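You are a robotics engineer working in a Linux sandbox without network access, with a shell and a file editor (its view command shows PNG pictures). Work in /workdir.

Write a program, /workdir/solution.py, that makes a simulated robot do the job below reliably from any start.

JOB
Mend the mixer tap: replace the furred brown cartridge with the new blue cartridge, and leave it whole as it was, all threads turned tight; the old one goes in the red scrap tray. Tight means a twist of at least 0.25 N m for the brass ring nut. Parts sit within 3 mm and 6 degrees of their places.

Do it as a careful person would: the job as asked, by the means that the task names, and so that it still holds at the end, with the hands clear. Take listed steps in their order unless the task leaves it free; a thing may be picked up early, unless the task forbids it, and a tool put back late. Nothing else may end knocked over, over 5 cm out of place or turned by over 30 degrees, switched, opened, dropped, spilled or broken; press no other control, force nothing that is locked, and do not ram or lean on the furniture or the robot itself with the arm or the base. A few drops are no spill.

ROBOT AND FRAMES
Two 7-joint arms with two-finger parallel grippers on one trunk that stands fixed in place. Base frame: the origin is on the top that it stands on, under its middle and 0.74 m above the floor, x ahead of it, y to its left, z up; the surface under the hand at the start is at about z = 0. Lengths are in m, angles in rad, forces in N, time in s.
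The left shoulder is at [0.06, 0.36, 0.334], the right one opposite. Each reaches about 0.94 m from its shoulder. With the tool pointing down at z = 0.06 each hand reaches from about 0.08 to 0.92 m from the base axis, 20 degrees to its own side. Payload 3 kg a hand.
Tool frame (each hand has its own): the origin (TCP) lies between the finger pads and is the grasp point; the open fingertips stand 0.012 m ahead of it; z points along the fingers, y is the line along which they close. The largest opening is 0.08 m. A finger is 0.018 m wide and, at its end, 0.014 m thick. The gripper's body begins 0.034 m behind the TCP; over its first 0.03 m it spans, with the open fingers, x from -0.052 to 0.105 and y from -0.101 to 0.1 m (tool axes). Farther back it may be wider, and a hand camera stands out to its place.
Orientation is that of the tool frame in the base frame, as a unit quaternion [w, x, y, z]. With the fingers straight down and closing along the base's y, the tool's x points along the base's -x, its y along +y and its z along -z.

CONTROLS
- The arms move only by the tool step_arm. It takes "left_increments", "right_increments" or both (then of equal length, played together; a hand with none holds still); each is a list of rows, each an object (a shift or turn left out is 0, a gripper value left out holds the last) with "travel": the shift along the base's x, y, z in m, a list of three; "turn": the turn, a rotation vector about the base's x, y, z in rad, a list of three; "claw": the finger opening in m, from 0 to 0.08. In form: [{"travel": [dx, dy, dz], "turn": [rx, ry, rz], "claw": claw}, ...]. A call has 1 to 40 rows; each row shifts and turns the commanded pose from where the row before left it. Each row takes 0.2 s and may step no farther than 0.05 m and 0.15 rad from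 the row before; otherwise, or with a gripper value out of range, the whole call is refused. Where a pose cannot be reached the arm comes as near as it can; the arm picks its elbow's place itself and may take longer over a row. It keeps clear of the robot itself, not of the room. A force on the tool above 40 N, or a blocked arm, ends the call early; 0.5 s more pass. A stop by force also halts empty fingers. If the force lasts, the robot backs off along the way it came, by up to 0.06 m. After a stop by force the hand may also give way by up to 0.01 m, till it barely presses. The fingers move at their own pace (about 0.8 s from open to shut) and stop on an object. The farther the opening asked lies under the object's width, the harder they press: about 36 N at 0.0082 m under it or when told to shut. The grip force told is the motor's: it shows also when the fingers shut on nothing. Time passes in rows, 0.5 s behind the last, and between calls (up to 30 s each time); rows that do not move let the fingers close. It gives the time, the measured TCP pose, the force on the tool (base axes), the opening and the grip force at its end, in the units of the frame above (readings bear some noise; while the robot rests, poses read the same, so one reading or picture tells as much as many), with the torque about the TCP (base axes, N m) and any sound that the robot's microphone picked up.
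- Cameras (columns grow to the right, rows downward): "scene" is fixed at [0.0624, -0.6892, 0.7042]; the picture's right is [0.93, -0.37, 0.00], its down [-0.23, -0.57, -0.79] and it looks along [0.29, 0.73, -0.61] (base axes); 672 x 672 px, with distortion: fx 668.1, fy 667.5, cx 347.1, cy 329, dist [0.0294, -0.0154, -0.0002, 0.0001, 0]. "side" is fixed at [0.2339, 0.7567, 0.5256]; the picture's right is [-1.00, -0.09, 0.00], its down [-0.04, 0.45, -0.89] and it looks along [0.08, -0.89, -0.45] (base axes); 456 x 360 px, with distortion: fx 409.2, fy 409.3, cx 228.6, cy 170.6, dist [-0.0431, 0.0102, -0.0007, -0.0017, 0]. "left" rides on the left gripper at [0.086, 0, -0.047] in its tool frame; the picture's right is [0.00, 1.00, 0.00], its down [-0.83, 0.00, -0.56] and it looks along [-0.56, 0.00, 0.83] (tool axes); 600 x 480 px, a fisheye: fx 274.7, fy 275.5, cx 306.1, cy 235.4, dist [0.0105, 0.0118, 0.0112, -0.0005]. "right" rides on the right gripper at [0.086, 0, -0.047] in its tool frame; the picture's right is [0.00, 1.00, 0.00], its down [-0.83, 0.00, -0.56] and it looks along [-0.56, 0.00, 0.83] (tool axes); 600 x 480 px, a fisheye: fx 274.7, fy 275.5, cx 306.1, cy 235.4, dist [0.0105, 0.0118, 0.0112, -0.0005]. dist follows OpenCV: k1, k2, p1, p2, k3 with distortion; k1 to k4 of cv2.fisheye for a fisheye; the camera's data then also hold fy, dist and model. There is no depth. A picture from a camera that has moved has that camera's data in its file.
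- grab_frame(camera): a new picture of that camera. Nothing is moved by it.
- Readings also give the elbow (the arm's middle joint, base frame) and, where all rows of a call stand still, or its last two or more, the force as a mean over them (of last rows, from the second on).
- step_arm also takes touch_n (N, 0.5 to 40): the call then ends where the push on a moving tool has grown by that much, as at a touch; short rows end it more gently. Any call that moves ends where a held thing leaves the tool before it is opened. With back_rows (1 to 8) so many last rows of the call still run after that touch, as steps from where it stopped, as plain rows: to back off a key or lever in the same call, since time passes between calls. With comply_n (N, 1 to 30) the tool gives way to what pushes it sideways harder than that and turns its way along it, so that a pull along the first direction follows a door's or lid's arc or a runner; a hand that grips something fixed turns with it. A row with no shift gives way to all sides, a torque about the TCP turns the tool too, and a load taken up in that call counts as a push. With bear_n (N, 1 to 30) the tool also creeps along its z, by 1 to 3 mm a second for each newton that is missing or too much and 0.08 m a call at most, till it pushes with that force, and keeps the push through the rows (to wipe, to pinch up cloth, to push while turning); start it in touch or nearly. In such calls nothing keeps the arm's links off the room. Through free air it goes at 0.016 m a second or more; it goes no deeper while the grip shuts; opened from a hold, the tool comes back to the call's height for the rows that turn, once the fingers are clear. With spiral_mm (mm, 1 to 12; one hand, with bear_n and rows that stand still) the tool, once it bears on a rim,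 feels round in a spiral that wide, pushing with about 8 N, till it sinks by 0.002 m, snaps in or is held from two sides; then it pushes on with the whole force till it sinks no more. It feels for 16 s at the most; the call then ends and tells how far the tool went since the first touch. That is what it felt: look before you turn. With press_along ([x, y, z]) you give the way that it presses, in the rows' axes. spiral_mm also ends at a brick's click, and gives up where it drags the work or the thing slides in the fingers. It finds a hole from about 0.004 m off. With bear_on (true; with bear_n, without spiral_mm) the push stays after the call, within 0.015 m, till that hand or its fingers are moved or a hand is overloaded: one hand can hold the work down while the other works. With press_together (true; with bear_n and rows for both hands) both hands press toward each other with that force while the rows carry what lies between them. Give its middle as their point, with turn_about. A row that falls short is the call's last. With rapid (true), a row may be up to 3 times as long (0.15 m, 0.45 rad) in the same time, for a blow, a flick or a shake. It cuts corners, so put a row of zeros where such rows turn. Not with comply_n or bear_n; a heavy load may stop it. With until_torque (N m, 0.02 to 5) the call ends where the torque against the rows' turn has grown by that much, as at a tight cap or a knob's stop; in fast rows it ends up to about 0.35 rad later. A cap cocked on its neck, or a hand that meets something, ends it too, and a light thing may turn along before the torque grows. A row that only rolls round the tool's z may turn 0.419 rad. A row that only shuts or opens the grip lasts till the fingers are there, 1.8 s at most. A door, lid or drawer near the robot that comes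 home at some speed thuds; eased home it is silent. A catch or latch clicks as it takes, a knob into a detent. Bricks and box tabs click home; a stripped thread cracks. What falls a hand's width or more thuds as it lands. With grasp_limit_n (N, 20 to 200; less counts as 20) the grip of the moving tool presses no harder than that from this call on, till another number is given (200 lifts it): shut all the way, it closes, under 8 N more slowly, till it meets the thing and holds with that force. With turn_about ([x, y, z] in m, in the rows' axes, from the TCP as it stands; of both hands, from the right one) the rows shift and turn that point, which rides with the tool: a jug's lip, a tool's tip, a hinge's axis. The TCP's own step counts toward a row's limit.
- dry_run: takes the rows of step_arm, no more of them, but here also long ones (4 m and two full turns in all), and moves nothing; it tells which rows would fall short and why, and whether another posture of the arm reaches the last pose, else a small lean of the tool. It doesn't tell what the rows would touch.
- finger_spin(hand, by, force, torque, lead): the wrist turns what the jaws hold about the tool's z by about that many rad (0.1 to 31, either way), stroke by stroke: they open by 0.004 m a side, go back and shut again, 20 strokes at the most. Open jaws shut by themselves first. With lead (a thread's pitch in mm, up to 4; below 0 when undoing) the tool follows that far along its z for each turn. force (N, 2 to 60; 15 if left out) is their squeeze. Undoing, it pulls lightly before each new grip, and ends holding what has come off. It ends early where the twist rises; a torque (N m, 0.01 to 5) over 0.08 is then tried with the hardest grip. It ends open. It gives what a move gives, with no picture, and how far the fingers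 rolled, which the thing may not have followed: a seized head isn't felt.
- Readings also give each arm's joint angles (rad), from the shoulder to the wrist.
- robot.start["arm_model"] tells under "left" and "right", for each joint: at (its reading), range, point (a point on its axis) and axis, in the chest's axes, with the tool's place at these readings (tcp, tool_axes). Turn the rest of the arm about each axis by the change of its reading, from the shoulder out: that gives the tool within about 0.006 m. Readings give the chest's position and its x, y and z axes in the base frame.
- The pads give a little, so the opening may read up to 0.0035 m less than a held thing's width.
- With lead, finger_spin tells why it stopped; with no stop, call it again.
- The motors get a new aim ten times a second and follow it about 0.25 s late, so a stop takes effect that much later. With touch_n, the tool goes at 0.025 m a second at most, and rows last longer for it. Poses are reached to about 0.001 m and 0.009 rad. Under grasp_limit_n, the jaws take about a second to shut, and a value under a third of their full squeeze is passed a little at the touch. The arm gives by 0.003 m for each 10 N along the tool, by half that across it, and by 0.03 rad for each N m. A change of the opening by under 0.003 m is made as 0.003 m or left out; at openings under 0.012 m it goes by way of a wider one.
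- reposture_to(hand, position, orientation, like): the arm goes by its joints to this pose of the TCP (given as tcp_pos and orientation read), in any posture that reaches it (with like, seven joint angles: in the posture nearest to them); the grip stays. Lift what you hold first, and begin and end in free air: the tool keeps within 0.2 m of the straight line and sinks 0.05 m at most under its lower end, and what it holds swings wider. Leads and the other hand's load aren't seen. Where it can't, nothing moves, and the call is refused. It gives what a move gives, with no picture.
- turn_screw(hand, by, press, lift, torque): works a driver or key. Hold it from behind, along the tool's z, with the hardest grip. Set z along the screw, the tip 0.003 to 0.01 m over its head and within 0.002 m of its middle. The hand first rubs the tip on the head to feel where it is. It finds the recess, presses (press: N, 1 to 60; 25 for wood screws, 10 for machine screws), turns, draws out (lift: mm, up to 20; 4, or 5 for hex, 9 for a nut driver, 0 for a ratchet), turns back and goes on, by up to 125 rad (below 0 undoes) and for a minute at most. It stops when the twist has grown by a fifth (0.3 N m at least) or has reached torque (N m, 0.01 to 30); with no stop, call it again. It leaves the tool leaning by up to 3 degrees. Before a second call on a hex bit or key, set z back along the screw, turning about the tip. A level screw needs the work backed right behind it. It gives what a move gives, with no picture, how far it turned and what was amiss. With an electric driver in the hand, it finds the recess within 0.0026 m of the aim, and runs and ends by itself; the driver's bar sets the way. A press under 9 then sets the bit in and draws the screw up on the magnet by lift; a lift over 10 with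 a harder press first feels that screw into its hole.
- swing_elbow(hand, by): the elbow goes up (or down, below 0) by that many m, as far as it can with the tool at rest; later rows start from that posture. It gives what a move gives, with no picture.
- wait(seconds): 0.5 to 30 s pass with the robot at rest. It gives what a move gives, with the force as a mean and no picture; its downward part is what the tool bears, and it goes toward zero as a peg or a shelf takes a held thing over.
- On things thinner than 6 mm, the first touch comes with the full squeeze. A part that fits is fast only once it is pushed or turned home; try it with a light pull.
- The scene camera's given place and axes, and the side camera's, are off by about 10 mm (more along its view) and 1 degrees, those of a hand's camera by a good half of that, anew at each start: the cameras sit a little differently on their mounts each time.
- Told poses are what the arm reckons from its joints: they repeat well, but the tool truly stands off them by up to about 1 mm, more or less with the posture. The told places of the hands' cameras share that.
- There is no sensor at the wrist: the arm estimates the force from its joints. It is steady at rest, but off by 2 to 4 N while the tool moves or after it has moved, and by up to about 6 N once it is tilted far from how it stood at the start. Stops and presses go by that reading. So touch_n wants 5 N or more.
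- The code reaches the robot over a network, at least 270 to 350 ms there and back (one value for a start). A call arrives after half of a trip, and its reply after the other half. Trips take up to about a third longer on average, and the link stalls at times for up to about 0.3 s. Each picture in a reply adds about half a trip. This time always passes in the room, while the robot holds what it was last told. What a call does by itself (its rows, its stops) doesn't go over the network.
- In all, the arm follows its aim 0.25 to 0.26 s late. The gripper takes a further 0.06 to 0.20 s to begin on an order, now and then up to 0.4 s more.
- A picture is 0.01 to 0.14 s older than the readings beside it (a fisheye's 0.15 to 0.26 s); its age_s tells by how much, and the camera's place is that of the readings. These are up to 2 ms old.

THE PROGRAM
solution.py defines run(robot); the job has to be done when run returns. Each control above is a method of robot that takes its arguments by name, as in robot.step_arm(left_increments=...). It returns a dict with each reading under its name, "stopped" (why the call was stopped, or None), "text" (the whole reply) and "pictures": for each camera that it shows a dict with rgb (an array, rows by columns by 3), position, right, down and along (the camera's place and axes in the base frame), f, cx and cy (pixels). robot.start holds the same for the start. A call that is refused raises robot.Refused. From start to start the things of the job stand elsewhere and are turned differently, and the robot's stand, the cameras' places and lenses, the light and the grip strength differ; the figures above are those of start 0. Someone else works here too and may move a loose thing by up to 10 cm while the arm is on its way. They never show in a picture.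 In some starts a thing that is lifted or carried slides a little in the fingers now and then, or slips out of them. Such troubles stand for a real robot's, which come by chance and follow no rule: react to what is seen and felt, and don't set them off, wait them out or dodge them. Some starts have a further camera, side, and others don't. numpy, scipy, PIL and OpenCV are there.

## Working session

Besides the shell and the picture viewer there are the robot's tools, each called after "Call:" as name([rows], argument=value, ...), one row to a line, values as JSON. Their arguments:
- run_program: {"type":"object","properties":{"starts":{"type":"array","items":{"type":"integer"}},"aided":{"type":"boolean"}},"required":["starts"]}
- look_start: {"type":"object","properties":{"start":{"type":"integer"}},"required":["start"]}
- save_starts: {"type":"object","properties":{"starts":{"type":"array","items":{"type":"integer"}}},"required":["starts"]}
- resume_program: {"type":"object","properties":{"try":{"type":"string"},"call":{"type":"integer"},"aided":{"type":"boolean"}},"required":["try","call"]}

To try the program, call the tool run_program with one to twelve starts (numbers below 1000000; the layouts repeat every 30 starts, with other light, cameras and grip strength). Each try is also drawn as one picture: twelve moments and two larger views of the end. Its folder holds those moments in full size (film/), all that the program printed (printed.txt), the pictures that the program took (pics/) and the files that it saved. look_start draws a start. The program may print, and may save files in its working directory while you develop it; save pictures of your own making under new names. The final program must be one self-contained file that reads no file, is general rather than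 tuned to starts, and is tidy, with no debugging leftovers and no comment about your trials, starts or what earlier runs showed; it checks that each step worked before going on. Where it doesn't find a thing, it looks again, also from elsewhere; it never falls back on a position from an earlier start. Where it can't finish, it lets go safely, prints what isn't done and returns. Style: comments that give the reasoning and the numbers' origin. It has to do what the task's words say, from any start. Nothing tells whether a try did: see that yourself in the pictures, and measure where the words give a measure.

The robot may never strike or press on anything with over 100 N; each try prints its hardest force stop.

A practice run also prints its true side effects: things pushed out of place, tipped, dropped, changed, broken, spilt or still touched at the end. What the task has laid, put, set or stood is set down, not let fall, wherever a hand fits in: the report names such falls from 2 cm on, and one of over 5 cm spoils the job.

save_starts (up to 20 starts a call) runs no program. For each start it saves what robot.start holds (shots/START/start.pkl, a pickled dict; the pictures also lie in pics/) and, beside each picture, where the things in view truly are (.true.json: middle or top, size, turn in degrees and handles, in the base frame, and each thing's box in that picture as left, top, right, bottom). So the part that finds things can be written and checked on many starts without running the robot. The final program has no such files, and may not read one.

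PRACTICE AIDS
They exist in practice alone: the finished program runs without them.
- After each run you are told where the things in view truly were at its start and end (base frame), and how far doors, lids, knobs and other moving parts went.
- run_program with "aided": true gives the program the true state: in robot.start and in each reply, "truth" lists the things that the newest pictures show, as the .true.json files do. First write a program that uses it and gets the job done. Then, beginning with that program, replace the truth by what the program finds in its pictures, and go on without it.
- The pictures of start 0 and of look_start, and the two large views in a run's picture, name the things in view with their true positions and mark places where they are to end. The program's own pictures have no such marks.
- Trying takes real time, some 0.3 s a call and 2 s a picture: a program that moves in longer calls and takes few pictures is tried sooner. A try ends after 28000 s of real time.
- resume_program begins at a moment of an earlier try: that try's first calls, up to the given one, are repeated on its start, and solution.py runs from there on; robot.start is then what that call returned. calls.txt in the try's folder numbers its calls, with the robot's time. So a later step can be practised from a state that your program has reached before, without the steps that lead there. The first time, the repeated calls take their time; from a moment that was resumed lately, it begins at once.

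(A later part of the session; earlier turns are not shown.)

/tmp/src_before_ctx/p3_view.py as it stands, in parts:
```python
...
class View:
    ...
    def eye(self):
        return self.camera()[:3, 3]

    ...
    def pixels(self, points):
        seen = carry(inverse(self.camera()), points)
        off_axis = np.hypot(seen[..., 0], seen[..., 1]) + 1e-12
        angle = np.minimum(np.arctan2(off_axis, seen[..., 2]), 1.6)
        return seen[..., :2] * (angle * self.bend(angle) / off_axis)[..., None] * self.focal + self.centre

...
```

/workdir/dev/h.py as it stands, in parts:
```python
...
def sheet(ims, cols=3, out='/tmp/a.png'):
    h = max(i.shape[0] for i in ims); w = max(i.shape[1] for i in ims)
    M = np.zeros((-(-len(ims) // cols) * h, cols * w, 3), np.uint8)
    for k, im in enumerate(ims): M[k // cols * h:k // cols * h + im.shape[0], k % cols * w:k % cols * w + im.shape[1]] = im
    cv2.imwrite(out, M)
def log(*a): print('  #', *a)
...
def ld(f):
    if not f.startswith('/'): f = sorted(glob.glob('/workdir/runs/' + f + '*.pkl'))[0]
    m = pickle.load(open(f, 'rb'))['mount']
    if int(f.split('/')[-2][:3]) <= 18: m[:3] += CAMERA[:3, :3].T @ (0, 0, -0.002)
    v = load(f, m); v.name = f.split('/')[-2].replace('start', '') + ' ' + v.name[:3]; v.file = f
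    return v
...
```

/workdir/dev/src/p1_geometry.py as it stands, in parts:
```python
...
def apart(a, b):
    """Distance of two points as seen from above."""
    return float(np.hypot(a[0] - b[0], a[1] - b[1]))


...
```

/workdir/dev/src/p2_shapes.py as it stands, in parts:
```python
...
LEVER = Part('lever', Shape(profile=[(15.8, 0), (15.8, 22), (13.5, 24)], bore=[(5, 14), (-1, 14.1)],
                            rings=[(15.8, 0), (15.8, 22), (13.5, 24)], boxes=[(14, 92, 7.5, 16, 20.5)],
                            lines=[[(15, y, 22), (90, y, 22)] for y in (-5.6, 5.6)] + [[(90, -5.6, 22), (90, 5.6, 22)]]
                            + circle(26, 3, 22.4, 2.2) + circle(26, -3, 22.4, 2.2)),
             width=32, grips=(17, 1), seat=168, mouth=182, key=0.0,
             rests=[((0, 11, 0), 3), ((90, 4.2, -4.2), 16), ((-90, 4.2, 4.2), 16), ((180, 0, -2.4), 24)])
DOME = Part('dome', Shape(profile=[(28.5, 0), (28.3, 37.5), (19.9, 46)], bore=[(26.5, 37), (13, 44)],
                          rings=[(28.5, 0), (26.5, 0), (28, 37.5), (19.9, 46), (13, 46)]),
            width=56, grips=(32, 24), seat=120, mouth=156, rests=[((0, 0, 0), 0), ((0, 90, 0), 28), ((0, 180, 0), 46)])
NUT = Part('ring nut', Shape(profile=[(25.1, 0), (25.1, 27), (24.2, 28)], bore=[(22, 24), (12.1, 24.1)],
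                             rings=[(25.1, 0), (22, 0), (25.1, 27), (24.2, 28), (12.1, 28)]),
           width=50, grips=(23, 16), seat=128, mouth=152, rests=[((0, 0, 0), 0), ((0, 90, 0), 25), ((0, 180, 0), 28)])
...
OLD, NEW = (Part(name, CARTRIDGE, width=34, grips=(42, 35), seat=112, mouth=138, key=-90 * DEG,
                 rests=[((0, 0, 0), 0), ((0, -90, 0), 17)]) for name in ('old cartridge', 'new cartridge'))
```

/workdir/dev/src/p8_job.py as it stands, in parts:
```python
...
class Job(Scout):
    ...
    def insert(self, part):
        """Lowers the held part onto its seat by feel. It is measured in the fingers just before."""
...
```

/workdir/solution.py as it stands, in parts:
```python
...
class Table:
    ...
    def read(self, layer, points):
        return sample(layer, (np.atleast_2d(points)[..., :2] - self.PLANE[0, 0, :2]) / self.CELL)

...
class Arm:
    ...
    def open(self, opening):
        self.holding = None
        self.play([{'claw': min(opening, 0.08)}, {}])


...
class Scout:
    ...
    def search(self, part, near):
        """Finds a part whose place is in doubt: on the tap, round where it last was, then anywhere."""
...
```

```bash
cd /workdir/dev; cat src/p8*.py
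```

```text
# --------------------------------------------------------------------------------------------
# The job
# --------------------------------------------------------------------------------------------

PITCH = 1.5 * MM    # of the nut's thread, which is 3.3 turns long
STROKE = 216 * DEG  # of the wrist, about the middle of its range
TILTS = np.arange(-35, 61, 5) * DEG  # beyond these the camera or the palm would meet the table


def usual_tilt(part):
    """The red tray stands so near the shoulder that only a tilted hand gets into it."""
    return 22 * DEG if part is OLD else 0.0


def skew(part, held):
    """By how much the axis of a part held like this differs from that in its usual grip."""
    return float(np.arccos(np.clip(held[:3, 2] @ tool_at((0, 0, 0), 0, usual_tilt(part))[2, :3], -1, 1)))


class Job(Scout):
    setbacks = 0  # in the present step

    # ---- taking and leaving ----

    def lower_round(self, part, tool, pose):
        """Brings the open fingers from the standoff round the part at that pose and shuts them."""
        self.arm.settle(tool @ frame(-0.035 * UP))
        self.misses.append(tool)
        if self.arm.feel(0.035 * tool[:3, 2], push=10):
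            raise Trouble(f'the fingers met something at the {part.name}')
        self.arm.grip(part.width)
        self.misses.pop()
        self.held = inverse(tool) @ pose

    def release(self, part, opening=None):
        self.lying[part], self.held = self.arm.pose @ self.held, None
        self.arm.open(opening or part.opening)

    def grasps(self, part, pose):
        """Tool poses whose fingers close across the part's axis and keep off the rest of it."""
        standing = pose[2, 2] > 0.7
        if abs(pose[2, 2]) < 0.7:
            yaws = heading(pose[:3, 2]) + np.array([0, np.pi])
        elif part is LEVER:  # upside down, it has to be turned about the length of its arm
            yaws = heading(pose[:3, 0]) + np.array([0, np.pi]) + (0 if standing else np.pi / 2)
        else:
            yaws = heading(pose[:3, 0]) + np.arange(0, 360, 10) * DEG
        points, place = carry(pose, part.points), carry(pose, (part.grip if standing else part.low_grip) * UP)
        for tool in (tool_at(place, yaw, tilt) for yaw in yaws for tilt in TILTS):
            # Ever shallower grips, till palm and fingertips are clear. A fallen lever is taken by its
            # very foot, and with the tips alone so that the foot can come down before them.
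            for back in np.arange(7 if part is LEVER and not standing else 0, 9) * MM:
                shallow = tool @ frame(-back * UP)
                x, y, z = carry(inverse(shallow), points).T
                fouled = part is LEVER and ((abs(y) > 0.02) & (abs(x) < 0.0105) & (z < 0.0135)).any()
                floor = points[:, 2].min() + 2 * MM
                if not fouled and z.min() > -0.031 and carry(shallow, finger_points(0))[:, 2].min() > floor:
                    yield shallow
                    break

    def best_grasp(self, part):
        """The grip that is nearest to the usual one and leaves the hand room."""
        pose = self.lying[part]

        def cost(tool):
            total = 3 * skew(part, inverse(tool) @ pose) + 5 * self.crowding(tool, part.opening, but=part)
            # What was in the way before is passed best with the fingers closing another way.
            total += sum(4 * (miss[:3, 1] @ tool[:3, 1]) ** 4 + 2 * np.allclose(miss, tool, atol=0.15)
                         for miss in self.misses if apart(miss[:3, 3], tool[:3, 3]) < 0.02)
            if part in (NEW, LEVER) and pose[2, 2] > 0.7:  # the camera should see the lug or arm
                on_tap = self.seat(part) @ inverse(pose) @ tool
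                return total + 0.5 * abs(lean_and_yaw(inverse(pose) @ tool)[1]) + 10 * (not self.arm.reaches(on_tap))
            return total + 0.2 * abs(wrap(lean_and_yaw(tool)[1] - np.pi))

        tool = self.first_possible(sorted(filter(self.arm.reaches, self.grasps(part, pose)), key=cost))
        if tool is None:
            raise Trouble(f'the {part.name} is out of reach')
        log('grasp', round(cost(tool), 2), 'skew', round(skew(part, inverse(tool) @ pose) / DEG))
        return tool

    def pick_up(self, part):
        """Grips a loose part. A last look from close by shows whether it has been moved meanwhile."""
        tool = inverse(self.lying[part]) @ self.best_grasp(part)
        self.travel(self.lying[part] @ tool @ frame(-STANDOFF * UP), part.opening)
        before = self.lying[part]
        if not self.see_part(part, self.arm.look()):
            raise Trouble(f'the {part.name} is no longer where it was')
        pose = self.lying[part]
        tool = before @ tool
        middle = carry(before, part.middle)
        yaw = heading((pose[:3, :3] @ before[:3, :3].T)[:, 0])
        self.lower_round(part, shifted(turned(tool, yaw * UP, middle), carry(pose, part.middle) - middle), pose)
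        del self.lying[part]
        if self.on_tap(pose):
            self.draw_up(part)
        else:
            self.arm.move(self.arm.aim @ frame(-STANDOFF * UP))  # back along the way that is known to be free

    def fetch(self, part):
        """Ends with a loose part in its usual grip. A fallen one is stood up a quarter turn at a time."""
        for turns in range(5):
            middle = carry(self.lying[part], part.middle)
            if self.setbacks or turns or not self.see_part(part, self.look_over(middle)):
                self.search(part, middle)
            pose = self.lying[part]
            if part is NUT and self.on_tap(pose) and pose[2, 3] < NUT.seat + 0.008:
                del self.lying[NUT]
                return self.unscrew(at_least=0)
            self.pick_up(part)
            if skew(part, self.held) < 35 * DEG and pose[2, 2] > 0.7:
                return
            self.park(part)
        raise Trouble(f'the {part.name} does not stand up')

    def take(self, part):
        """Ends with the part in the fingers, be it from its seat or from wherever it lies."""
        if part in self.lying:
            self.fetch(part)
        elif self.held is None and part is NUT:
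            self.unscrew()
        elif self.held is None:
            self.pull_off(part)

    def parking(self, part):
        """The spot on the bare top that leaves the most room for the hand, in easy reach."""
        spots = Table.PLANE[::2, ::2].reshape(-1, 3)

        def distance(point):
            return np.hypot(*(spots - point)[:, :2].T)

        gaps = [1.6 * self.table.free(spots)]
        gaps += [distance(carry(self.tap, np.array([x, 0, 0]))) - 0.05 for x in (0, 0.09, 0.17)]
        gaps += [distance(carry(pose, np.array([x, 0, 0]))) for other, pose in self.lying.items()
                 for x in ((0, 0.07) if other is LEVER else (0,))]
        if self.tray is not None:
            gaps.append(1.6 * (distance(self.tray) - 0.08))
        score = (3 * np.minimum(np.min(gaps, 0), 0.11) + 1.3 * np.minimum(self.table.room(spots), 0.2)
                 - 0.1 * distance(self.tap[:3, 3]))
        handy = ((abs(distance(self.arm.shoulder) - 0.5) < 0.18) & (distance(self.idle_arm.shoulder) > 0.42)
                 & (spots[:, 0] > 0.26))
        return spots[handy][score[handy].argmax()]

    def placing(self, part, spot):
        """The tool's pose that stands the held part on the spot, or else lays it on its side."""
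        axis, options = self.held[:3, 2], []
        level = np.arctan2(-axis[0], -axis[2])  # the tilt at which the part is upright
        for tilt in TILTS + (level + 2.5 * DEG) % (5 * DEG) - 2.5 * DEG:
            tool = tool_at((0, 0, 0), 0, tilt)
            pose = tool @ self.held
            lowest = carry(pose, part.points)[:, 2].min()
            fall = max(lowest + 2 * MM - carry(tool, np.vstack([HAND, finger_points(part.opening)]))[:, 2].min(), 0)
            tool = shifted(tool, (fall - lowest) * UP - pose[:3, 3] * (1, 1, 0))
            lean = np.arccos(np.clip(pose[2, 2], -1, 1))
            rights_itself = lean < (35 if part.width > 0.6 * part.points[:, 2].max() else 20) * DEG
            awkward = 3 * (lean if rights_itself else 1 + abs(lean - np.pi / 2)) + 100 * fall
            for yaw in np.arange(0, 360, 15) * DEG:
                there = upright(*spot, yaw) @ tool
                if self.arm.reaches(there):
                    off_the_wood = part is LEVER and max(0.025 - self.table.free(carry(there @ self.held, part.points)).min(), 0)
                    options.append((awkward + 5 * self.crowding(there, part.opening) + 100 * off_the_wood
                                    + 0.2 * abs(yaw - np.pi), there))
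        tool = self.first_possible(tool for _, tool in sorted(options, key=lambda option: option[0]))
        if tool is None:
            raise Trouble(f'there is no way to set the {part.name} down')
        log('placing', next(round(c, 2) for c, t in options if t is tool), 'lean', round(np.arccos(min((tool @ self.held)[2, 2], 1)) / DEG))
        return tool

    def set_down(self, part, spot):
        """Lowers the held part by feel till it bears on the spot, lets go and backs off."""
        tool = self.placing(part, spot)
        pose = tool @ self.held
        self.travel(shifted(tool, 0.035 * UP))
        self.see_held(part, self.arm.look())
        tool = pose @ inverse(self.held)
        self.arm.move(shifted(tool, 0.025 * UP))
        if not self.arm.feel(-0.04 * UP, push=7) or self.arm.place[2] > tool[2, 3] + 0.012:
            self.table.mark_taken(spot)
            raise Trouble(f'the {part.name} did not come down on the bare top')
        self.release(part)
        if pose[2, 2] > 0.8:
            self.lying[part] = upright(*self.lying[part][:2, 3], spot[2], heading(pose[:3, 0])) @ part.rests[0]
        if part is DOME:
            self.shake_off(part)
        self.arm.move(self.arm.aim @ frame(-STANDOFF * UP))
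        self.see_part(part, self.arm.look(), drag=15)

    def shake_off(self, part):
        """The thin dome can cling to a pad as the fingers open. A short lift shows it, a push frees it."""
        down, pose = self.arm.aim, self.lying[part]
        for _ in range(8):
            self.arm.move(shifted(down, 0.012 * UP))
            view = self.arm.look()
            shifts = spread((view.tool[:3, 0], -2, 2, 1), (view.tool[:3, 1], -14, 14, 1))
            left, lifted = (scan(view, part.shape, shifted(pose, rise * UP), shifts).max() for rise in (0, 0.012))
            log('shake', round(left, 2), round(lifted, 2))
            if left > lifted:
                return
            self.arm.move(down)
            self.arm.press(10, lift=0.004)
            self.arm.play([{'claw': 0.0}, {}])
            self.arm.open(part.opening)

    def park(self, part):
        self.set_down(part, self.parking(part))

    # ---- taking the tap apart ----

    def hover_over_tap(self, plan, opening=None):
        """Goes to the pose that plan gives for the tap as it stands. Returns the view from there."""
        for _ in range(4):
            self.travel(plan(), opening)
            view = self.arm.look()
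            if self.see_tap(view):
                return view
        raise Trouble('the tap does not stay in place')

    def pull_off(self, part):
        """Grips a part that is pushed onto or into the tap and draws it straight up."""
        spins = (0, 180) if part is LEVER else sorted(range(-180, 180, 30), key=lambda spin: abs(spin + 60))
        grasp = self.first_possible(self.seat(part) @ tool_at(part.grip * UP, spin * DEG, usual_tilt(part)) for spin in spins)
        if grasp is None:
            raise Trouble(f'the {part.name} is out of reach')
        grasp = inverse(self.tap) @ grasp
        self.hover_over_tap(lambda: self.tap @ grasp @ frame(-STANDOFF * UP), part.opening)
        self.lower_round(part, self.tap @ grasp, self.seat(part))
        self.draw_up(part)

    def draw_up(self, part):
        """Lifts the held part clear of the tap's mouth, by no more force than a push fit takes."""
        rise = part.mouth + 0.005 - (self.arm.pose @ self.held)[2, 3]
        if rise > 0 and self.arm.feel(rise * UP, push=25):
            self.release(part)
            raise Trouble(f'the {part.name} does not come off')

    def nut_grip(self, roll, rise=0.0):
        place = self.tap[:3, 3] + (NUT.seat + NUT.grip + 0.001 + rise) * UP  # 1 mm more keeps the palm off the stem
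        return tool_at(place, self.arm.middle_yaw(place) + roll)

    def regrip_nut(self, roll, rise=0.0):
        """Lets go, rolls the wrist back and centres the open fingers on the nut."""
        self.release(NUT, NUT.width + 0.012)
        self.arm.spin(roll - self.arm.roll(self.arm.aim))
        self.arm.settle(self.nut_grip(roll, rise))

    def grip_nut(self):
        self.arm.grip(NUT.width)
        self.held = frame(NUT.grip * UP) @ FINGERS_DOWN
        del self.lying[NUT]

    def stroke(self, way, **options):
        """One stroke on the gripped nut: way 1 undoes, -1 does up. Returns the turns made."""
        before = self.arm.roll(self.arm.pose)
        self.arm.play([{'travel': [0, 0, way * PITCH * STROKE / (2 * np.pi)]}])  # the thread's rise, given in advance
        self.arm.spin(way * STROKE / 2 - self.arm.roll(self.arm.aim), **options)
        return abs(self.arm.roll(self.arm.pose) - before) / (2 * np.pi)

    def unscrew(self, at_least=3.5):
        """Undoes the nut; after so many turns, a light pull after each stroke tells whether it is free."""
        self.hover_over_tap(lambda: shifted(self.nut_grip(-STROKE / 2), STANDOFF * UP), NUT.opening)
        self.lower_round(NUT, self.nut_grip(-STROKE / 2), self.seat(NUT))
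        turns = 0.0
        for _ in range(12):
            turns += self.stroke(1)
            if turns > at_least and not self.arm.feel(0.01 * UP, push=7, pace=1.5 * MM):
                return self.draw_up(NUT)
            self.regrip_nut(-STROKE / 2, min(turns + 0.6, 3.3) * PITCH - 0.001)
            self.grip_nut()
        self.release(NUT)
        raise Trouble('the ring nut does not come off')

    def lay_aside(self, part):
        self.take(part)
        self.park(part)

    def scrap(self, part):
        if self.setbacks > 2 and part in self.lying and self.is_scrapped():
            return  # it has slipped into the tray, and lies too close to the rim to be gripped
        self.take(part)
        self.see_tray()
        out = (self.tray - self.arm.shoulder) * (1, 1, 0)
        distance = np.linalg.norm(out)
        self.set_down(part, self.tray + out / distance * np.clip(0.235 - distance, 0, 0.03) + 0.004 * UP)
        if not self.is_scrapped():
            raise Trouble('the old cartridge is not in the red tray')

    def is_scrapped(self):
        """The tray is 0.13 m square, so within 5.5 cm of its middle the cartridge is inside the rim."""
        view = self.see_tray()
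        return self.see_part(OLD, view) and apart(carry(self.lying[OLD], OLD.middle), self.tray) < 0.055

    def recheck_scrap(self, part):
        if self.setbacks:
            self.scrap(part)
        elif not self.is_scrapped():
            raise Trouble('the old cartridge is no longer in the red tray')

    # ---- putting it together ----

    def offer(self, part, height):
        """The tool's pose with the held part's foot at this height on the tap's axis."""
        pose = shifted(self.seat(part), (height - part.seat) * UP)
        tool = pose @ inverse(self.held)
        if part.key is None:  # any way round will do
            yaw = self.arm.middle_yaw(self.tap[:3, 3]) - 60 * DEG
            tool = pose @ upright(0, 0, 0, yaw - lean_and_yaw(tool)[1]) @ inverse(self.held)
        return tool

    def has_entered(self, part):
        return (self.arm.pose @ self.held)[2, 3] < (part.seat + part.mouth) / 2

    def insert(self, part):
        """Lowers the held part onto its seat by feel. It is measured in the fingers just before."""
        for attempt in range(3):
            view = self.hover_over_tap(lambda: self.offer(part, 0.195))
            self.see_held(part, view)
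            lug = lug_shows([view], view.tool @ self.held) if part is NEW else None
            if skew(part, self.held) > 40 * DEG or lug is not None and lug < SEEN / 2:
                break
            self.arm.settle(self.offer(part, part.mouth + 0.006))
            view = self.arm.look()
            if not self.see_tap(view):
                continue
            self.see_held(part, view)
            self.arm.settle(self.offer(part, part.mouth + 0.003))
            self.arm.sounds = ''
            self.arm.feel(-(part.mouth - part.seat + 0.009) * UP, pace=2.5 * MM)
            log('foot', part.name, (self.arm.pose @ self.held)[2, 3] - part.seat)
            if attempt and not self.has_entered(part):
                self.coax(part)
            if self.has_entered(part):
                return
            self.draw_up(part)
        self.park(part)
        raise Trouble(f'the {part.name} does not go in')

    def coax(self, part):
        """Feels round for the mouth, or turns to and fro for the key, under a light push."""
        if (self.arm.pose @ self.held)[2, 3] > part.mouth - 0.004:
            self.arm.press(8, spiral_mm=3)
        if part.key is not None and not self.has_entered(part):
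            step = 2.5 * DEG
            self.arm.press(6, [{'turn': [0, 0, way * step]} for way in [1] * 5 + [-1] * 10 + [1] * 5])
        self.arm.feel(-0.02 * UP, pace=2.5 * MM)
        log('coaxed', part.name, (self.arm.pose @ self.held)[2, 3] - part.seat)

    def nut_is_tight(self):
        """Turns the nut on in small steps and reads the twist at rest, against that of the empty hand."""
        def twists(count):
            readings = []
            for _ in range(count):
                self.arm.spin(-0.05)
                readings.append(self.arm.twist)
            return np.array(readings)

        self.regrip_nut(0.5)
        idle = twists(5)
        self.grip_nut()
        loaded = twists(12)
        log('twist', idle, loaded)
        return np.sort(loaded)[-2] - np.median(idle) > 0.3  # the job asks for 0.25 N m

    def screw_down(self):
        turns = 0.0
        for _ in range(14):
            self.regrip_nut(STROKE / 2, max(3.3 - turns, 0) * PITCH / 2)
            self.grip_nut()
            made = self.stroke(-1, until_torque=0.45)
            turns += made
            log('turns', turns)
            if (turns > 2.8 or made < 0.15) and self.nut_is_tight():
                return
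        self.release(NUT)
        raise Trouble('the ring nut does not get tight')

    def snap_home(self, part):
        """Presses a push fit home with the fingertips: a grip would loosen it again as it opens."""
        tips = part.seat + part.points[:, 2].max() + 0.012
        above = tool_at(self.tap[:3, 3] + (tips + 0.012) * UP, lean_and_yaw(self.arm.aim)[1])
        self.arm.settle(above)
        self.arm.open(0.026 if part is DOME else 0.0)  # on the dome, the fingers straddle the stem
        for force in (28, 30, 28, 30, 30):  # the lever takes about 25 N, the dome 20
            self.arm.feel(-0.018 * UP, pace=2.5 * MM)
            self.arm.press(force, lift=0.022)  # briskly, as the side load would loosen it on a slow way off
            log('pressed', part.name, self.arm.place[2] - tips, self.arm.sounds)
            self.arm.move(above)
            if self.arm.sounds.rfind('snap') > self.arm.sounds.rfind('pop'):
                return
        raise Trouble(f'the {part.name} does not snap home')

    def fit(self, part):
        self.take(part)
        self.insert(part)
        if part is NUT:
            self.screw_down()
        else:
            self.arm.press(10)
        self.release(part)
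        self.arm.move(self.arm.aim @ frame(-0.035 * UP))
        if part in (DOME, LEVER):
            self.snap_home(part)
        self.check_seat(part)
        del self.lying[part]

    def check_seat(self, part):
        view = self.hover_over_tap(lambda: shifted(self.arm.aim, (part.seat + part.grip + STANDOFF - self.arm.aim[2, 3]) * UP), 0.08)
        rises = spread((UP, -4, 30, 0.5))
        scores = scan(view, part.shape, self.seat(part), rises, self.screens())
        log('seat', part.name, rises[scores.argmax(), 2], round(scores.max(), 2), pose=shifted(self.seat(part), rises[scores.argmax()]), part=part)
        if rises[scores.argmax(), 2] > 3 * MM or scores.max() < SEEN / 2:
            raise Trouble(f'the {part.name} does not sit in its place')

    # ---- the whole job ----

    def prepare(self, spare):
        """Nothing is taken apart before the tap and the spare have been found."""
        views = self.survey()
        spots = [spot for view in views for spot in blue_spots(view, self.table.grey) if self.table.room(spot) > 0]
        self.search(spare, spots[0] if spots else self.tap[:3, 3] * (1, 1, 0))

    def back_off(self, part):
        """After trouble: notes where a lost part was last, and gets the hand clear of things."""
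        cornered = self.arm.fell_short
        if self.arm.holding is None:
            if self.held is not None:
                self.lying[part], self.held = self.arm.pose @ self.held, None
            self.arm.open(max(part.opening, self.arm.opening))
            if self.arm.place[2] < CRUISE - 0.01:
                self.arm.feel(-0.04 * self.arm.aim[:3, 2], push=20)
        elif self.on_tap(self.arm.pose @ self.held):
            self.draw_up(part)
        if cornered:  # the robot's own body is in the way; there is most room well in front of it
            self.arm.feel(0.03 * toward(heading((0.4, -0.1, 0) - self.arm.place)) + 0.01 * UP, push=20)

    def persist(self, step, part):
        """Runs a step till it works. After any trouble it begins again with a new look for the part."""
        for self.setbacks in range(8):
            try:
                if self.setbacks:
                    self.back_off(part)
                return step(part)
            except Trouble as trouble:
                print(f'Setback: {trouble}.')
                log('TROUBLE', trouble)
        raise Lost('trying again has not helped')

    def let_go(self, part):
        """Sets down what is held, on a free spot or else by feel right below, and takes the hand up."""
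        if self.arm.holding is not None and self.setbacks > 3:
            self.arm.feel(-0.3 * UP)
            self.release(part)
        elif self.arm.holding is not None:
            self.park(part)
        self.back_off(part)
        self.arm.move(self.route(self.arm.aim)[0])


def run(robot):
    job = Job(robot)
    steps = [('find the tap and the new cartridge', job.prepare, NEW),
             ('take off the lever', job.lay_aside, LEVER),
             ('take off the dome', job.lay_aside, DOME),
             ('unscrew the ring nut', job.lay_aside, NUT),
             ('put the old cartridge in the red tray', job.scrap, OLD),
             ('fit the new cartridge', job.fit, NEW),
             ('screw the ring nut tight', job.fit, NUT),
             ('fit the dome', job.fit, DOME),
             ('fit the lever', job.fit, LEVER),
             ('see that the old cartridge is still in the tray', job.recheck_scrap, OLD)]
    for index, (_, step, part) in enumerate(steps):
        try:
            job.persist(step, part)
        except Lost as reason:
            print(f'Giving up: {reason}. Not done:', '; '.join(text for text, _, _ in steps[index:]) + '.')
            with contextlib.suppress(Lost):
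                job.persist(job.let_go, part)
            return
    print('The tap is mended.')
```

```bash
cd /workdir/dev; cat > src/p0_head.py <<'EOF'
"""Mends the mixer tap: the furred cartridge goes into the red tray, the blue one into the tap.

The right arm does all the work and sees by its hand's camera alone.
 1. It finds the tap by its granite slab, corrects the camera's mount on the slab's speckles,
    maps the free table top, and finds the red tray and the blue cartridge.
 2. It takes off lever, dome and ring nut, stands each on a free spot, and sets the old
    cartridge down in the red tray.
 3. It puts in the new cartridge with its lug in the slot, screws the nut down till the measured
    twist is enough, and presses dome and lever home till they snap.
Parts are found by fitting the edges of their shapes to the pictures: before each grip, in the
fingers before each fitting, and once more on their seats. A step that fails begins again with a
new look, so a part that has been moved or has slipped is searched for and taken up again.
"""
EOF
cat > final.py <<'EOF'
"""builds ../solution.py without the development hooks and log lines"""
import ast, glob, re
text = ''.join(open(f).read() for f in sorted(glob.glob('/workdir/dev/src/p*.py')))
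lines = text.split('\n')
drop = set()
for node in ast.walk(ast.parse(text)):
    if isinstance(node, ast.Expr) and isinstance(node.value, ast.Call) and getattr(node.value.func, 'id', '') == 'log':
        drop |= set(range(node.lineno - 1, node.end_lineno))
text = '\n'.join(l for i, l in enumerate(lines) if i not in drop).rstrip('\n') + '\n'
text = re.sub(r'\n{4,}', '\n\n\n', text)
ast.parse(text)
assert not re.search(r'(?<![.\w])log\(', text)
open('/workdir/solution.py', 'w').write(text)
print(len(text.split('\n')), 'lines; longest', max(map(len, text.split('\n'))))
EOF
python final.py; python -m pyflakes ../solution.py 2>&1 | head; nproc
```

```text
1616 lines; longest 133
python3.13: No module named pyflakes
2
```

Call:
run_program(starts=[30,35])

```text
start 30: the program ran to its end; ended at 567 s after 361 calls; force stops 0; side effects: none; picture: runs/026_start30/film.png
truly, at the start (base frame, m): spare mixer tap middle [0.251, -0.028, 0.069], turned -116.0 degrees; blue cartridge middle [0.246, 0.225, 0.039], turned -90.0 degrees; chrome dome middle [0.275, 0.021, 0.143], turned -116.0 degrees; chrome lever middle [0.258, -0.013, 0.18], turned -116.0 degrees; tap scrap top [0.246, -0.278, 0.004], turned -70.0 degrees; mixer tap leaflet middle [0.512, 0.168, 0.133], turned -84.0 degrees
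truly, at the end (base frame, m): spare mixer tap middle [0.251, -0.028, 0.069], turned -116.0 degrees; blue cartridge middle [0.273, 0.022, 0.147], turned -116.0 degrees; chrome dome middle [0.275, 0.021, 0.143], turned -74.0 degrees; chrome lever middle [0.258, -0.013, 0.18], turned -116.0 degrees; furred brown cartridge middle [0.276, -0.268, 0.039], turned 31.0 degrees; tap scrap top [0.246, -0.278, 0.004], turned -70.0 degrees; red scrap tray middle [0.246, -0.278, 0.013], turned -70.0 degrees; folded teal t-shirt middle [0.083, 0.771, 0.03], turned -89.0 degrees; folded teal t-shirt middle [0.089, 0.776, 0.01], turned -91.0 degrees
The tap is mended.

start 35: the program ran to its end; ended at 585 s after 367 calls; force stops 0; side effects: none; picture: runs/026_start35/film.png
truly, at the start (base frame, m): spare mixer tap middle [0.279, 0.046, 0.069], turned -107.0 degrees; blue cartridge middle [0.246, 0.275, 0.039], turned -90.0 degrees; chrome dome middle [0.295, 0.098, 0.143], turned -107.0 degrees; chrome lever middle [0.284, 0.062, 0.18], turned -107.0 degrees; tap scrap top [0.317, -0.225, 0.004], turned -116.0 degrees; mixer tap leaflet middle [0.517, 0.247, 0.133], turned -93.0 degrees; red scrap tray middle [0.317, -0.225, 0.013], turned -116.0 degrees
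truly, at the end (base frame, m): spare mixer tap middle [0.279, 0.046, 0.069], turned -107.0 degrees; blue cartridge middle [0.294, 0.099, 0.147], turned -107.0 degrees; chrome dome middle [0.295, 0.098, 0.143], turned -73.0 degrees; chrome lever middle [0.284, 0.062, 0.18], turned -107.0 degrees; furred brown cartridge middle [0.319, -0.229, 0.039], turned 31.0 degrees; tap scrap top [0.317, -0.225, 0.004], turned -116.0 degrees; red scrap tray middle [0.317, -0.225, 0.013], turned -116.0 degrees; folded teal t-shirt middle [0.083, 0.821, 0.03], turned -89.0 degrees; folded teal t-shirt middle [0.089, 0.826, 0.01], turned -91.0 degrees; wooden linen tray middle [0.408, 0.865, 0.015], turned -90.0 degrees
The tap is mended.
```

```bash
cd /workdir/runs; grep -l "left the tool" 0*/log.txt | head -20; for f in $(grep -l "left the tool" 02[0-4]*/log.txt); do echo == $f; grep -B6 -A1 "left the tool" $f | cut -c1-260; done
```

```text
019_start2/log.txt
021_start16/log.txt
023_start9/log.txt
024_start41/log.txt
== 021_start16/log.txt
# see ring nut 0.5 at [ 0.5   -0.171  0.013] tilt 0 ERR [ 0.1  0.6 -0.8]  truetilt 0
[388.6] r p=[ 0.4991 -0.1716  0.0568] yaw=-171.9 lean=[ 0.1 -0.1] F=[ 0.   0.3 -1.3] Tz=0.13 w=0.0718 g=0 j7=0.76 
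[389.7] r p=[ 0.4993 -0.1717  0.0571] yaw=-172.0 lean=[ 0.1 -0.1] F=[-0.4  0.2 -1.1] Tz=0.13 w=0.0718 g=0 j7=0.77 
[390.7] r p=[ 0.5003 -0.1716  0.0568] yaw=-172.0 lean=[ 0.1 -0.1] F=[-0.4  0.6 -1.3] Tz=0.16 w=0.0718 g=0 j7=0.76 
[393.4] r p=[ 0.5005 -0.1715  0.0221] yaw=-172.0 lean=[ 0.1 -0.1] F=[-1.4  0.8 -0.3] Tz=0.11 w=0.0718 g=0 j7=0.84 
[395.2] r p=[ 0.5005 -0.1715  0.0222] yaw=-172.0 lean=[-0.1  0.2] F=[-1.2  0.7 -0.3] Tz=0.09 w=0.0501 g=28 j7=0.83 
[396.9] r p=[ 0.5006 -0.1719  0.1281] yaw=-172.0 lean=[-0.2  0.2] F=[-0.5 -0.5 -1.3] Tz=0.00 w=0.0160 g=0 j7=0.56 stopped in row 5 (right hand): the held thing left the tool; the commanded pose is now the measured one
# TROUBLE the part slipped out of the fingers
== 023_start9/log.txt
[413.9] r p=[ 0.5901 -0.1093  0.0725] yaw=-179.9 lean=[-0.1  0.2] F=[ 0.3  0.3 -1.7] Tz=0.13 w=0.0716 g=0 j7=0.40 head pan, tilt: [0.021, 1.065]
@ 041_fetch-pick_up_ringnut
# see ring nut 0.52 at [ 0.59  -0.11   0.014] tilt 0 ERR [-0.2  0.2  0. ]  truetilt 0
[415.4] r p=[ 0.5896 -0.1093  0.0578] yaw=-179.9 lean=[-0.1  0.1] F=[ 1.4  0.8 -0.4] Tz=0.07 w=0.0716 g=0 j7=0.40 head pan, tilt: [0.021, 1.065]
[418.0] r p=[ 0.5905 -0.11    0.023 ] yaw=-179.9 lean=[-0.1  0.1] F=[-0.2 -0.2 -0.4] Tz=0.07 w=0.0716 g=0 j7=0.39 head pan, tilt: [0.021, 1.065]
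[419.8] r p=[ 0.5894 -0.11    0.0232] yaw=-179.9 lean=[-0.1  0.1] F=[ 0.3  0.6 -0.7] Tz=0.00 w=0.0498 g=32 j7=0.39 head pan, tilt: [0.021, 1.065]
[421.7] r p=[ 0.589  -0.1094  0.1566] yaw=-179.9 lean=[ 0.1 -0.5] F=[-0.4 -0.7  0.6] Tz=-0.23 w=0.0144 g=0 j7=0.42 head pan, tilt: [0.021, 1.065] | stopped in row 6 (right hand): the held thing left the tool; the commanded pose is now the measured one
# TROUBLE the part slipped out of the fingers
== 024_start41/log.txt
# see ring nut 0.51 at [ 0.26  -0.11   0.014] tilt 0 ERR [-0.5 -0.1  0. ]  truetilt 0
[358.3] r p=[ 0.2602 -0.1096  0.0579] yaw=-179.9 lean=[0.1 0. ] F=[-0.1 -1.1 -1.1] Tz=-0.12 w=0.0717 g=0 j7=0.06 
[359.4] r p=[ 0.26   -0.1096  0.058 ] yaw=-180.0 lean=[0.1 0.1] F=[ 0.1 -0.9 -1.8] Tz=-0.11 w=0.0717 g=0 j7=0.06 
[362.1] r p=[ 0.2592 -0.1104  0.0222] yaw=-179.9 lean=[0.1 0.1] F=[-1.1 -0.5  0.3] Tz=0.06 w=0.0717 g=0 j7=-0.16 
[363.9] r p=[ 0.2591 -0.1104  0.0222] yaw=-179.9 lean=[0.1 0.1] F=[-1.  -0.5  0.2] Tz=0.05 w=0.0496 g=45 j7=-0.16 
[366.8] r p=[ 0.2594 -0.1104  0.2499] yaw=-180.0 lean=[-0.2 -0.1] F=[-0.9 -0.2 -2.9] Tz=0.02 w=0.0496 g=45 j7=0.33 
[368.5] r p=[ 0.3417 -0.0439  0.2499] yaw=-164.7 lean=[0.1 0.1] F=[-0.2 -0.7 -1.3] Tz=-0.16 w=0.0053 g=0 j7=0.15 heard: thud | stopped in row 5 (right hand): the held thing left the tool; the commanded pose is now the measured one
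# TROUBLE the part slipped out of the fingers
--
@ 052_fetch-pick_up_lever
# see lever 0.45 at [ 0.228 -0.     0.008] tilt 11 ERR [-0.6 -0.1 -0.5] dyaw 0.7 truetilt 11
[595.8] r p=[ 0.2586 -0.001   0.0538] yaw=179.8 lean=[  0.1 -10. ] F=[-1.4 -1.7 -0.7] Tz=0.00 w=0.0540 g=0 j7=0.43 
[596.9] r p=[ 0.259  -0.0001  0.0541] yaw=179.8 lean=[  0.1 -10. ] F=[-1.2 -1.6 -0.7] Tz=0.01 w=0.0540 g=0 j7=0.43 
[599.6] r p=[ 0.2652 -0.0003  0.0202] yaw=179.4 lean=[ -0.1 -10. ] F=[-1.6 -1.3  0.9] Tz=0.18 w=0.0540 g=0 j7=0.29 
[601.4] r p=[ 0.2652 -0.0002  0.02  ] yaw=179.4 lean=[ -0.1 -10. ] F=[-1.9 -1.7  0.9] Tz=0.17 w=0.0312 g=44 j7=0.29 
[603.3] r p=[0.2647 0.0001 0.1328] yaw=179.3 lean=[ 0.1 -9.9] F=[-0.9 -2.2 -1.1] Tz=-0.12 w=0.0000 g=35 j7=0.64 stopped in row 5 (right hand): the held thing left the tool; the commanded pose is now the measured one
# TROUBLE the part slipped out of the fingers
```

```bash
cd /workdir/runs; cat /tmp/map1.py | head -40; grep -E "^#" 025_start49/log.txt | grep -E "grasp|placing|TROUBLE|DROP|examine|held lever" | cut -c1-170 | tail -42
```

```text
import sys; sys.path.insert(0,'/workdir/dev')
from h import *
def survey(r):
    fs=sorted(glob.glob('/workdir/runs/'+r+'/00*survey*.pkl'))
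    m=pickle.load(open(sorted(glob.glob('/workdir/runs/'+r+'/0*.pkl'))[-1],'rb'))['mount']
    vs=[load(f,m) for f in fs]
    l=[x for x in open('/workdir/runs/'+r+'/log.txt') if x.startswith('# tap')][-1].replace('[',' ').replace(']',' ').split()
    tap=upright(float(l[2]),float(l[3]),0,float(l[4])*DEG)
    return vs,tap
if __name__=='__main__':
  ims=[]
  for r in sys.argv[1:]:
    vs,tap=survey(r); T=Table(vs,tap)
    im=np.zeros(T.room_map.shape+(3,),np.uint8)+90
    im[T.free_map>0]=(90,150,200); im[T.room_map<0]=(30,30,30)
    def px(p): return tuple(((np.array(p[:2])-T.PLANE[0,0,:2])/T.CELL).astype(int))
    cv2.circle(im,px(tap[:3,3]),5,(255,255,255),1)
    tr={}
    for v in vs: tr.update(v.truth)
    t=tr.get('mixer tap leaflet')
    if t:
        c=carry(upright(*t['centre'][:2],0,t['yaw']*DEG),np.array([[a*t['size'][0]/2,b*t['size'][1]/2,0] for a,b in((1,1),(1,-1),(-1,-1),(-1,1))]))
        cv2.polylines(im,[np.array([px(p) for p in c],np.int32)],True,(0,255,0)); print(r,t['centre'],t['size'],t['yaw'],t['tilt'])
    im=cv2.resize(im,None,fx=1.3,fy=1.3,interpolation=cv2.INTER_NEAREST); cv2.putText(im,r,(3,14),0,0.45,(0,255,255),1); ims.append(im)
  sheet(ims,6)
# examine lever 4 0.33 at [ 0.471 -0.183  0.011] tilt 87 ERR [ 0.5  0.3 -1.7] dyaw 0.3 truetilt 90
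# grasp 7.75 skew 72
# placing 3.1 lean 88
# held lever 0.25 at [ 0.473 -0.181  0.046] tilt 91 ERR [ 1.3  1.8 -3.7] dyaw 1.4 truetilt 92
# examine lever 4 0.21 at [ 0.363 -0.219  0.013] tilt 90 ERR [-108.3  -36.3    0.3] dyaw -159.2 truetilt 90
# examine lever 4 0.34 at [ 0.471 -0.183  0.012] tilt 86 ERR [-0.1  0.3 -1.5] dyaw -0.0 truetilt 90
# grasp 7.74 skew 71
# placing 3.12 lean 88
# held lever 0.26 at [ 0.473 -0.18   0.046] tilt 90 ERR [ 0.9  1.6 -1.8] dyaw 0.5 truetilt 92
# examine lever 4 0.2 at [ 0.363 -0.219  0.012] tilt 90 ERR [-109.3  -36.2   -0.8] dyaw -159.9 truetilt 90
# examine lever 4 0.34 at [ 0.472 -0.183  0.012] tilt 88 ERR [-0.3 -0.4 -1.4] dyaw 0.0 truetilt 90
# grasp 7.81 skew 73
# placing 3.03 lean 91
# held lever 0.24 at [ 0.473 -0.182  0.045] tilt 92 ERR [ 1.1  0.3 -3.1] dyaw 0.9 truetilt 93
# examine lever 4 0.35 at [ 0.471 -0.183  0.012] tilt 87 ERR [-0.3  0.1 -1.5] dyaw 0.1 truetilt 90
# grasp 7.77 skew 72
# placing 3.06 lean 89
# held lever 0.25 at [ 0.474 -0.18   0.047] tilt 90 ERR [ 0.9  1.6 -3.5] dyaw 0.9 truetilt 92
# TROUBLE the lever does not stand up
# examine lever 4 0.34 at [ 0.471 -0.183  0.011] tilt 87 ERR [-0.3 -0.4 -1.9] dyaw 0.3 truetilt 90
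# grasp 7.78 skew 72
# placing 3.03 lean 89
# held lever 0.26 at [ 0.472 -0.181  0.049] tilt 90 ERR [ 0.2  1.  -2.3] dyaw 0.6 truetilt 93
# examine lever 4 0.33 at [ 0.472 -0.183  0.011] tilt 87 ERR [-0.4  0.5 -1.9] dyaw 0.1 truetilt 90
# grasp 7.78 skew 72
# placing 3.04 lean 89
# held lever 0.25 at [ 0.473 -0.181  0.046] tilt 91 ERR [ 0.9  1.  -4. ] dyaw 1.6 truetilt 92
# examine lever 4 0.34 at [ 0.471 -0.183  0.011] tilt 87 ERR [ 0.1  0.1 -1.6] dyaw -0.1 truetilt 90
# grasp 7.75 skew 72
# placing 3.1 lean 88
# held lever 0.26 at [ 0.473 -0.181  0.047] tilt 91 ERR [ 0.7  0.9 -1.7] dyaw 1.1 truetilt 92
# examine lever 4 0.19 at [ 0.363 -0.222  0.017] tilt 94 ERR [-108.5  -39.2    4.2] dyaw 14.7 truetilt 90
# examine lever 4 0.34 at [ 0.472 -0.183  0.011] tilt 87 ERR [ 0.5  0.  -1.5] dyaw 0.7 truetilt 90
# grasp 7.76 skew 72
# placing 3.08 lean 88
# held lever 0.25 at [ 0.472 -0.181  0.047] tilt 90 ERR [ 0.9  0.8 -1.5] dyaw 1.1 truetilt 92
# examine lever 4 0.2 at [ 0.361 -0.221  0.016] tilt 95 ERR [-110.6  -38.1    3.2] dyaw 14.6 truetilt 90
# examine lever 4 0.33 at [ 0.472 -0.183  0.012] tilt 87 ERR [-0.2  0.1 -1.4] dyaw 0.4 truetilt 90
# grasp 7.75 skew 72
# placing 3.09 lean 88
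# held lever 0.25 at [ 0.472 -0.181  0.047] tilt 90 ERR [-0.2  1.9 -1.7] dyaw 0.4 truetilt 92
# TROUBLE the lever does not stand up
```

```bash
cd /workdir/runs; for s in 47 48 43 45 35; do echo "=== $s"; grep -E "^#" 025_start$s/log.txt | grep -E "grasp|placing|TROUBLE|DROP|examine" | cut -c1-150 | awk '/DROP/{buf=""} {buf=buf "\n" $0} END{print buf}' | head -14; done
```

```text
=== 47

# DROP lever
# TROUBLE injected
# examine lever 2 0.44 at [ 0.319 -0.265  0.008] tilt 11 ERR [-0.5 -0.3 -0.3] dyaw -0.9 truetilt 11
# grasp 42.07 skew 10
# TROUBLE the fingers met something at the lever
# examine lever 4 0.44 at [ 0.319 -0.265  0.008] tilt 10 ERR [-0.2 -0.3 -0.3] dyaw -0.7 truetilt 11
# grasp 46.61 skew 20
# TROUBLE the fingers met something at the lever
# examine lever 4 0.44 at [ 0.319 -0.265  0.008] tilt 10 ERR [-0.1 -0.4 -0.5] dyaw -0.6 truetilt 11
# grasp 52.1 skew 10
# TROUBLE the fingers met something at the lever
# examine lever 4 0.45 at [ 0.319 -0.265  0.007] tilt 10 ERR [-0.1 -0.3 -0.6] dyaw -0.7 truetilt 11
# grasp 56.61 skew 20
=== 48

# DROP lever
# TROUBLE injected
# examine lever 4 0.2 at [ 0.314 -0.283  0.015] tilt 97 ERR [ -27.8 -264.8  -29.3] dyaw -153.1 truetilt 90
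# examine lever 1 0.26 at [ 0.256 -0.244  0.009] tilt 90 ERR [ -85.6 -226.2  -35.4] dyaw 98.4 truetilt 90
# examine lever 3 0.18 at [ 0.292 -0.116 -0.004] tilt 97 ERR [-50.3 -98.4 -48.4] dyaw -54.4 truetilt 90
# examine lever 2 0.32 at [0.448 0.06  0.007] tilt 105 ERR [105.8  78.3 -36.9] dyaw 9.9 truetilt 90
# TROUBLE the lever is out of reach
# examine lever 1 0.23 at [ 0.549 -0.007  0.013] tilt 85 ERR [207.2  11.2 -30.9] dyaw -76.9 truetilt 90
# examine lever 1 0.23 at [ 0.559 -0.006  0.011] tilt 86 ERR [216.7  11.5 -32.7] dyaw -74.6 truetilt 90
# examine lever 4 0.27 at [ 0.342 -0.017  0.043] tilt 92 ERR [-0.   0.9 -0.7] dyaw -0.4 truetilt 90
# examine lever 2 0.32 at [0.447 0.064 0.01 ] tilt 104 ERR [104.8  81.9 -34.3] dyaw -170.2 truetilt 90
# TROUBLE the lever is out of reach
# examine lever 1 0.23 at [ 0.559 -0.006  0.01 ] tilt 86 ERR [217.4  12.4 -33.8] dyaw -73.4 truetilt 90
=== 43

# DROP lever
# TROUBLE injected
# examine lever 2 0.23 at [0.55  0.023 0.007] tilt 104 ERR [ 205.3    7.3 -173.9] dyaw 116.5 truetilt 0
# examine lever 4 0.11 at [0.405 0.092 0.042] tilt 95 ERR [  59.6   75.6 -139.1] dyaw -90.1 truetilt 0
# examine lever 3 0.23 at [ 0.287 -0.245  0.014] tilt 93 ERR [ -57.5 -261.  -167.4] dyaw 48.6 truetilt 0
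# examine lever 3 0.26 at [ 0.435 -0.014  0.004] tilt 95 ERR [  90.2  -30.3 -176.7] dyaw 176.5 truetilt 0
# examine lever 4 0.18 at [ 0.435 -0.017  0.008] tilt 178 ERR [  89.8  -33.2 -172.8] dyaw 176.9 truetilt 0
# examine lever 4 0.18 at [ 0.437 -0.013  0.009] tilt 176 ERR [  91.8  -29.1 -172.4] dyaw 175.1 truetilt 0
# examine lever 4 0.19 at [ 0.399 -0.237  0.013] tilt 90 ERR [  54.  -252.7 -168.1] dyaw 54.3 truetilt 0
# examine lever 3 0.18 at [ 0.366 -0.078  0.011] tilt 87 ERR [  21.4  -93.7 -170.5] dyaw 178.8 truetilt 0
# examine lever 1 0.2 at [ 0.64  -0.007  0.01 ] tilt 95 ERR [ 295.1  -22.6 -170.7] dyaw 118.2 truetilt 0
# examine lever 2 0.28 at [0.52  0.162 0.013] tilt 175 ERR [ 174.8  145.6 -167.6] dyaw 48.6 truetilt 0
# examine lever 4 0.18 at [ 0.332 -0.184  0.016] tilt 84 ERR [ -13.4 -199.7 -165.4] dyaw 141.8 truetilt 0
=== 45

# DROP old cartridge
# TROUBLE injected
# examine old cartridge 4 0.28 at [ 0.351 -0.052  0.163] tilt 22 ERR [ 2.8 -1.2 -0.7] dyaw -171.0 truetilt 25
# examine old cartridge 4 0.09 at [ 0.466 -0.367  0.019] tilt 83
=== 35

# DROP old cartridge
# TROUBLE injected
# examine old cartridge 4 0.07 at [ 0.285 -0.176  0.018] tilt 88 ERR [-119.2 -210.7    1.1] dyaw 20.4 truetilt 91
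# examine old cartridge 4 0.22 at [0.404 0.037 0.017] tilt 91 ERR [-1.1  1.2  0.5] dyaw -84.4 truetilt 91
# examine old cartridge 4 0.22 at [0.403 0.036 0.018] tilt 92 ERR [-1.7  0.9  0.9] dyaw -21.1 truetilt 91
# examine old cartridge 4 0.08 at [ 0.46  -0.163  0.033] tilt 7 ERR [  54.5 -197.7   15.4] dyaw 82.7 truetilt 91
```

```bash
cd /workdir/runs; ls -d 02[1-5]* | tr '\n' ' '; echo; grep -h "^# examine" 02[1-5]*/log.txt | awk '{print $3}' | sort | uniq -c; for r in 025_start48 025_start43; do grep -c "^# examine" $r/log.txt; done; du -sh /workdir/runs; df -h /workdir | tail -1; grep -B6 "^# examine lever 2 0.32" 025_start48/log.txt | grep "^@" | head -4;  grep -B16 "^# examine lever 4 0.27 at \[ 0.342" 025_start48/log.txt | grep "^@" | head -4; grep -B16 "^# examine old cartridge 4 0.22" 025_start35/log.txt | grep "^@" | head -4
```

```text
021_start0 021_start16 021_start3 021_start5 022_start0 022_start1 022_start32 022_start4 022_start46 022_start7 023_start0 023_start1 023_start2 023_start4 023_start5 023_start6 023_start7 023_start9 024_start30 024_start31 024_start33 024_start34 024_start35 024_start36 024_start37 024_start38 024_start39 024_start40 024_start41 024_start42 025_start30 025_start35 025_start43 025_start44 025_start45 025_start47 025_start48 025_start49 
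     50 dome
    193 lever
     40 new
      9 old
     13 ring
24
34
4.8G	/workdir/runs
/dev/vda        252G  6.3G   75G   8% /
@ 023_examine-look_round_lever
@ 024_examine-look_round_lever
@ 032_examine-look_round_lever
@ 033_examine-look_round_lever
@ 027_look_round-look_over_lever
@ 028_examine-look_round_lever
@ 029_examine-look_round_lever
@ 030_examine-look_round_lever
@ 141_search-look_over_oldcartridge
@ 142_examine-look_round_oldcartridge
@ 143_examine-look_round_oldcartridge
@ 144_examine-look_round_oldcartridge
```

```bash
cd /workdir/dev; cat > /tmp/ex.py <<'EOF'
"""dataset of examine calls"""
import sys, re; sys.path.insert(0,'/workdir/dev')
from h import *
PARTS={'lever':LEVER,'dome':DOME,'ring nut':NUT,'old cartridge':OLD,'new cartridge':NEW}
def examines(run):
    out=[]; pics=[]
    for line in open('/workdir/runs/'+run+'/log.txt'):
        if line.startswith('@'): pics.append(line.split()[1])
        m=re.match(r'# examine (.*?) (\d) ([-\d.]+) at \[(.*?)\] tilt (\d+)(?: ERR \[(.*?)\])?',line)
        if m:
            n=int(m[2]); err=m[6] and np.linalg.norm(np.array(m[6].split(),float))
            out.append(dict(run=run,part=m[1],pics=pics[-n:],score=float(m[3]),at=np.array(m[4].split(),float),tilt=int(m[5]),err=err))
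    return out
EOF
cat > /tmp/v1.py <<'EOF'
exec(open('/tmp/ex.py').read())
ims=[]
for run,key in (('025_start48',(0.448,0.06)),('025_start48',(0.342,-0.017)),('025_start35',(0.404,0.037)),('025_start45',(0.351,-0.052))):
    e=[e for e in examines(run) if apart(e['at'],key)<0.002][0]
    vs=[ld(run+'/'+p[:3]) for p in e['pics']]
    row=[]
    for v in vs:
        c=v.pixels(e['at']); r=0.075*275/np.linalg.norm(v.eye()-e['at'])
        S=330;k=S/(2*r); M=np.array([[k,0,S/2-k*c[0]],[0,k,S/2-k*c[1]]])
        row.append(cv2.warpAffine(np.clip(v.rgb*min(2.5,110/v.rgb.mean()),0,255).astype(np.uint8)[:,:,::-1],M,(S,S),flags=cv2.INTER_CUBIC))
    ims+=row+[row[0]*0]*(4-len(row))
sheet(ims,4)
EOF
python /tmp/v1.py
```

```text
(no output)
```

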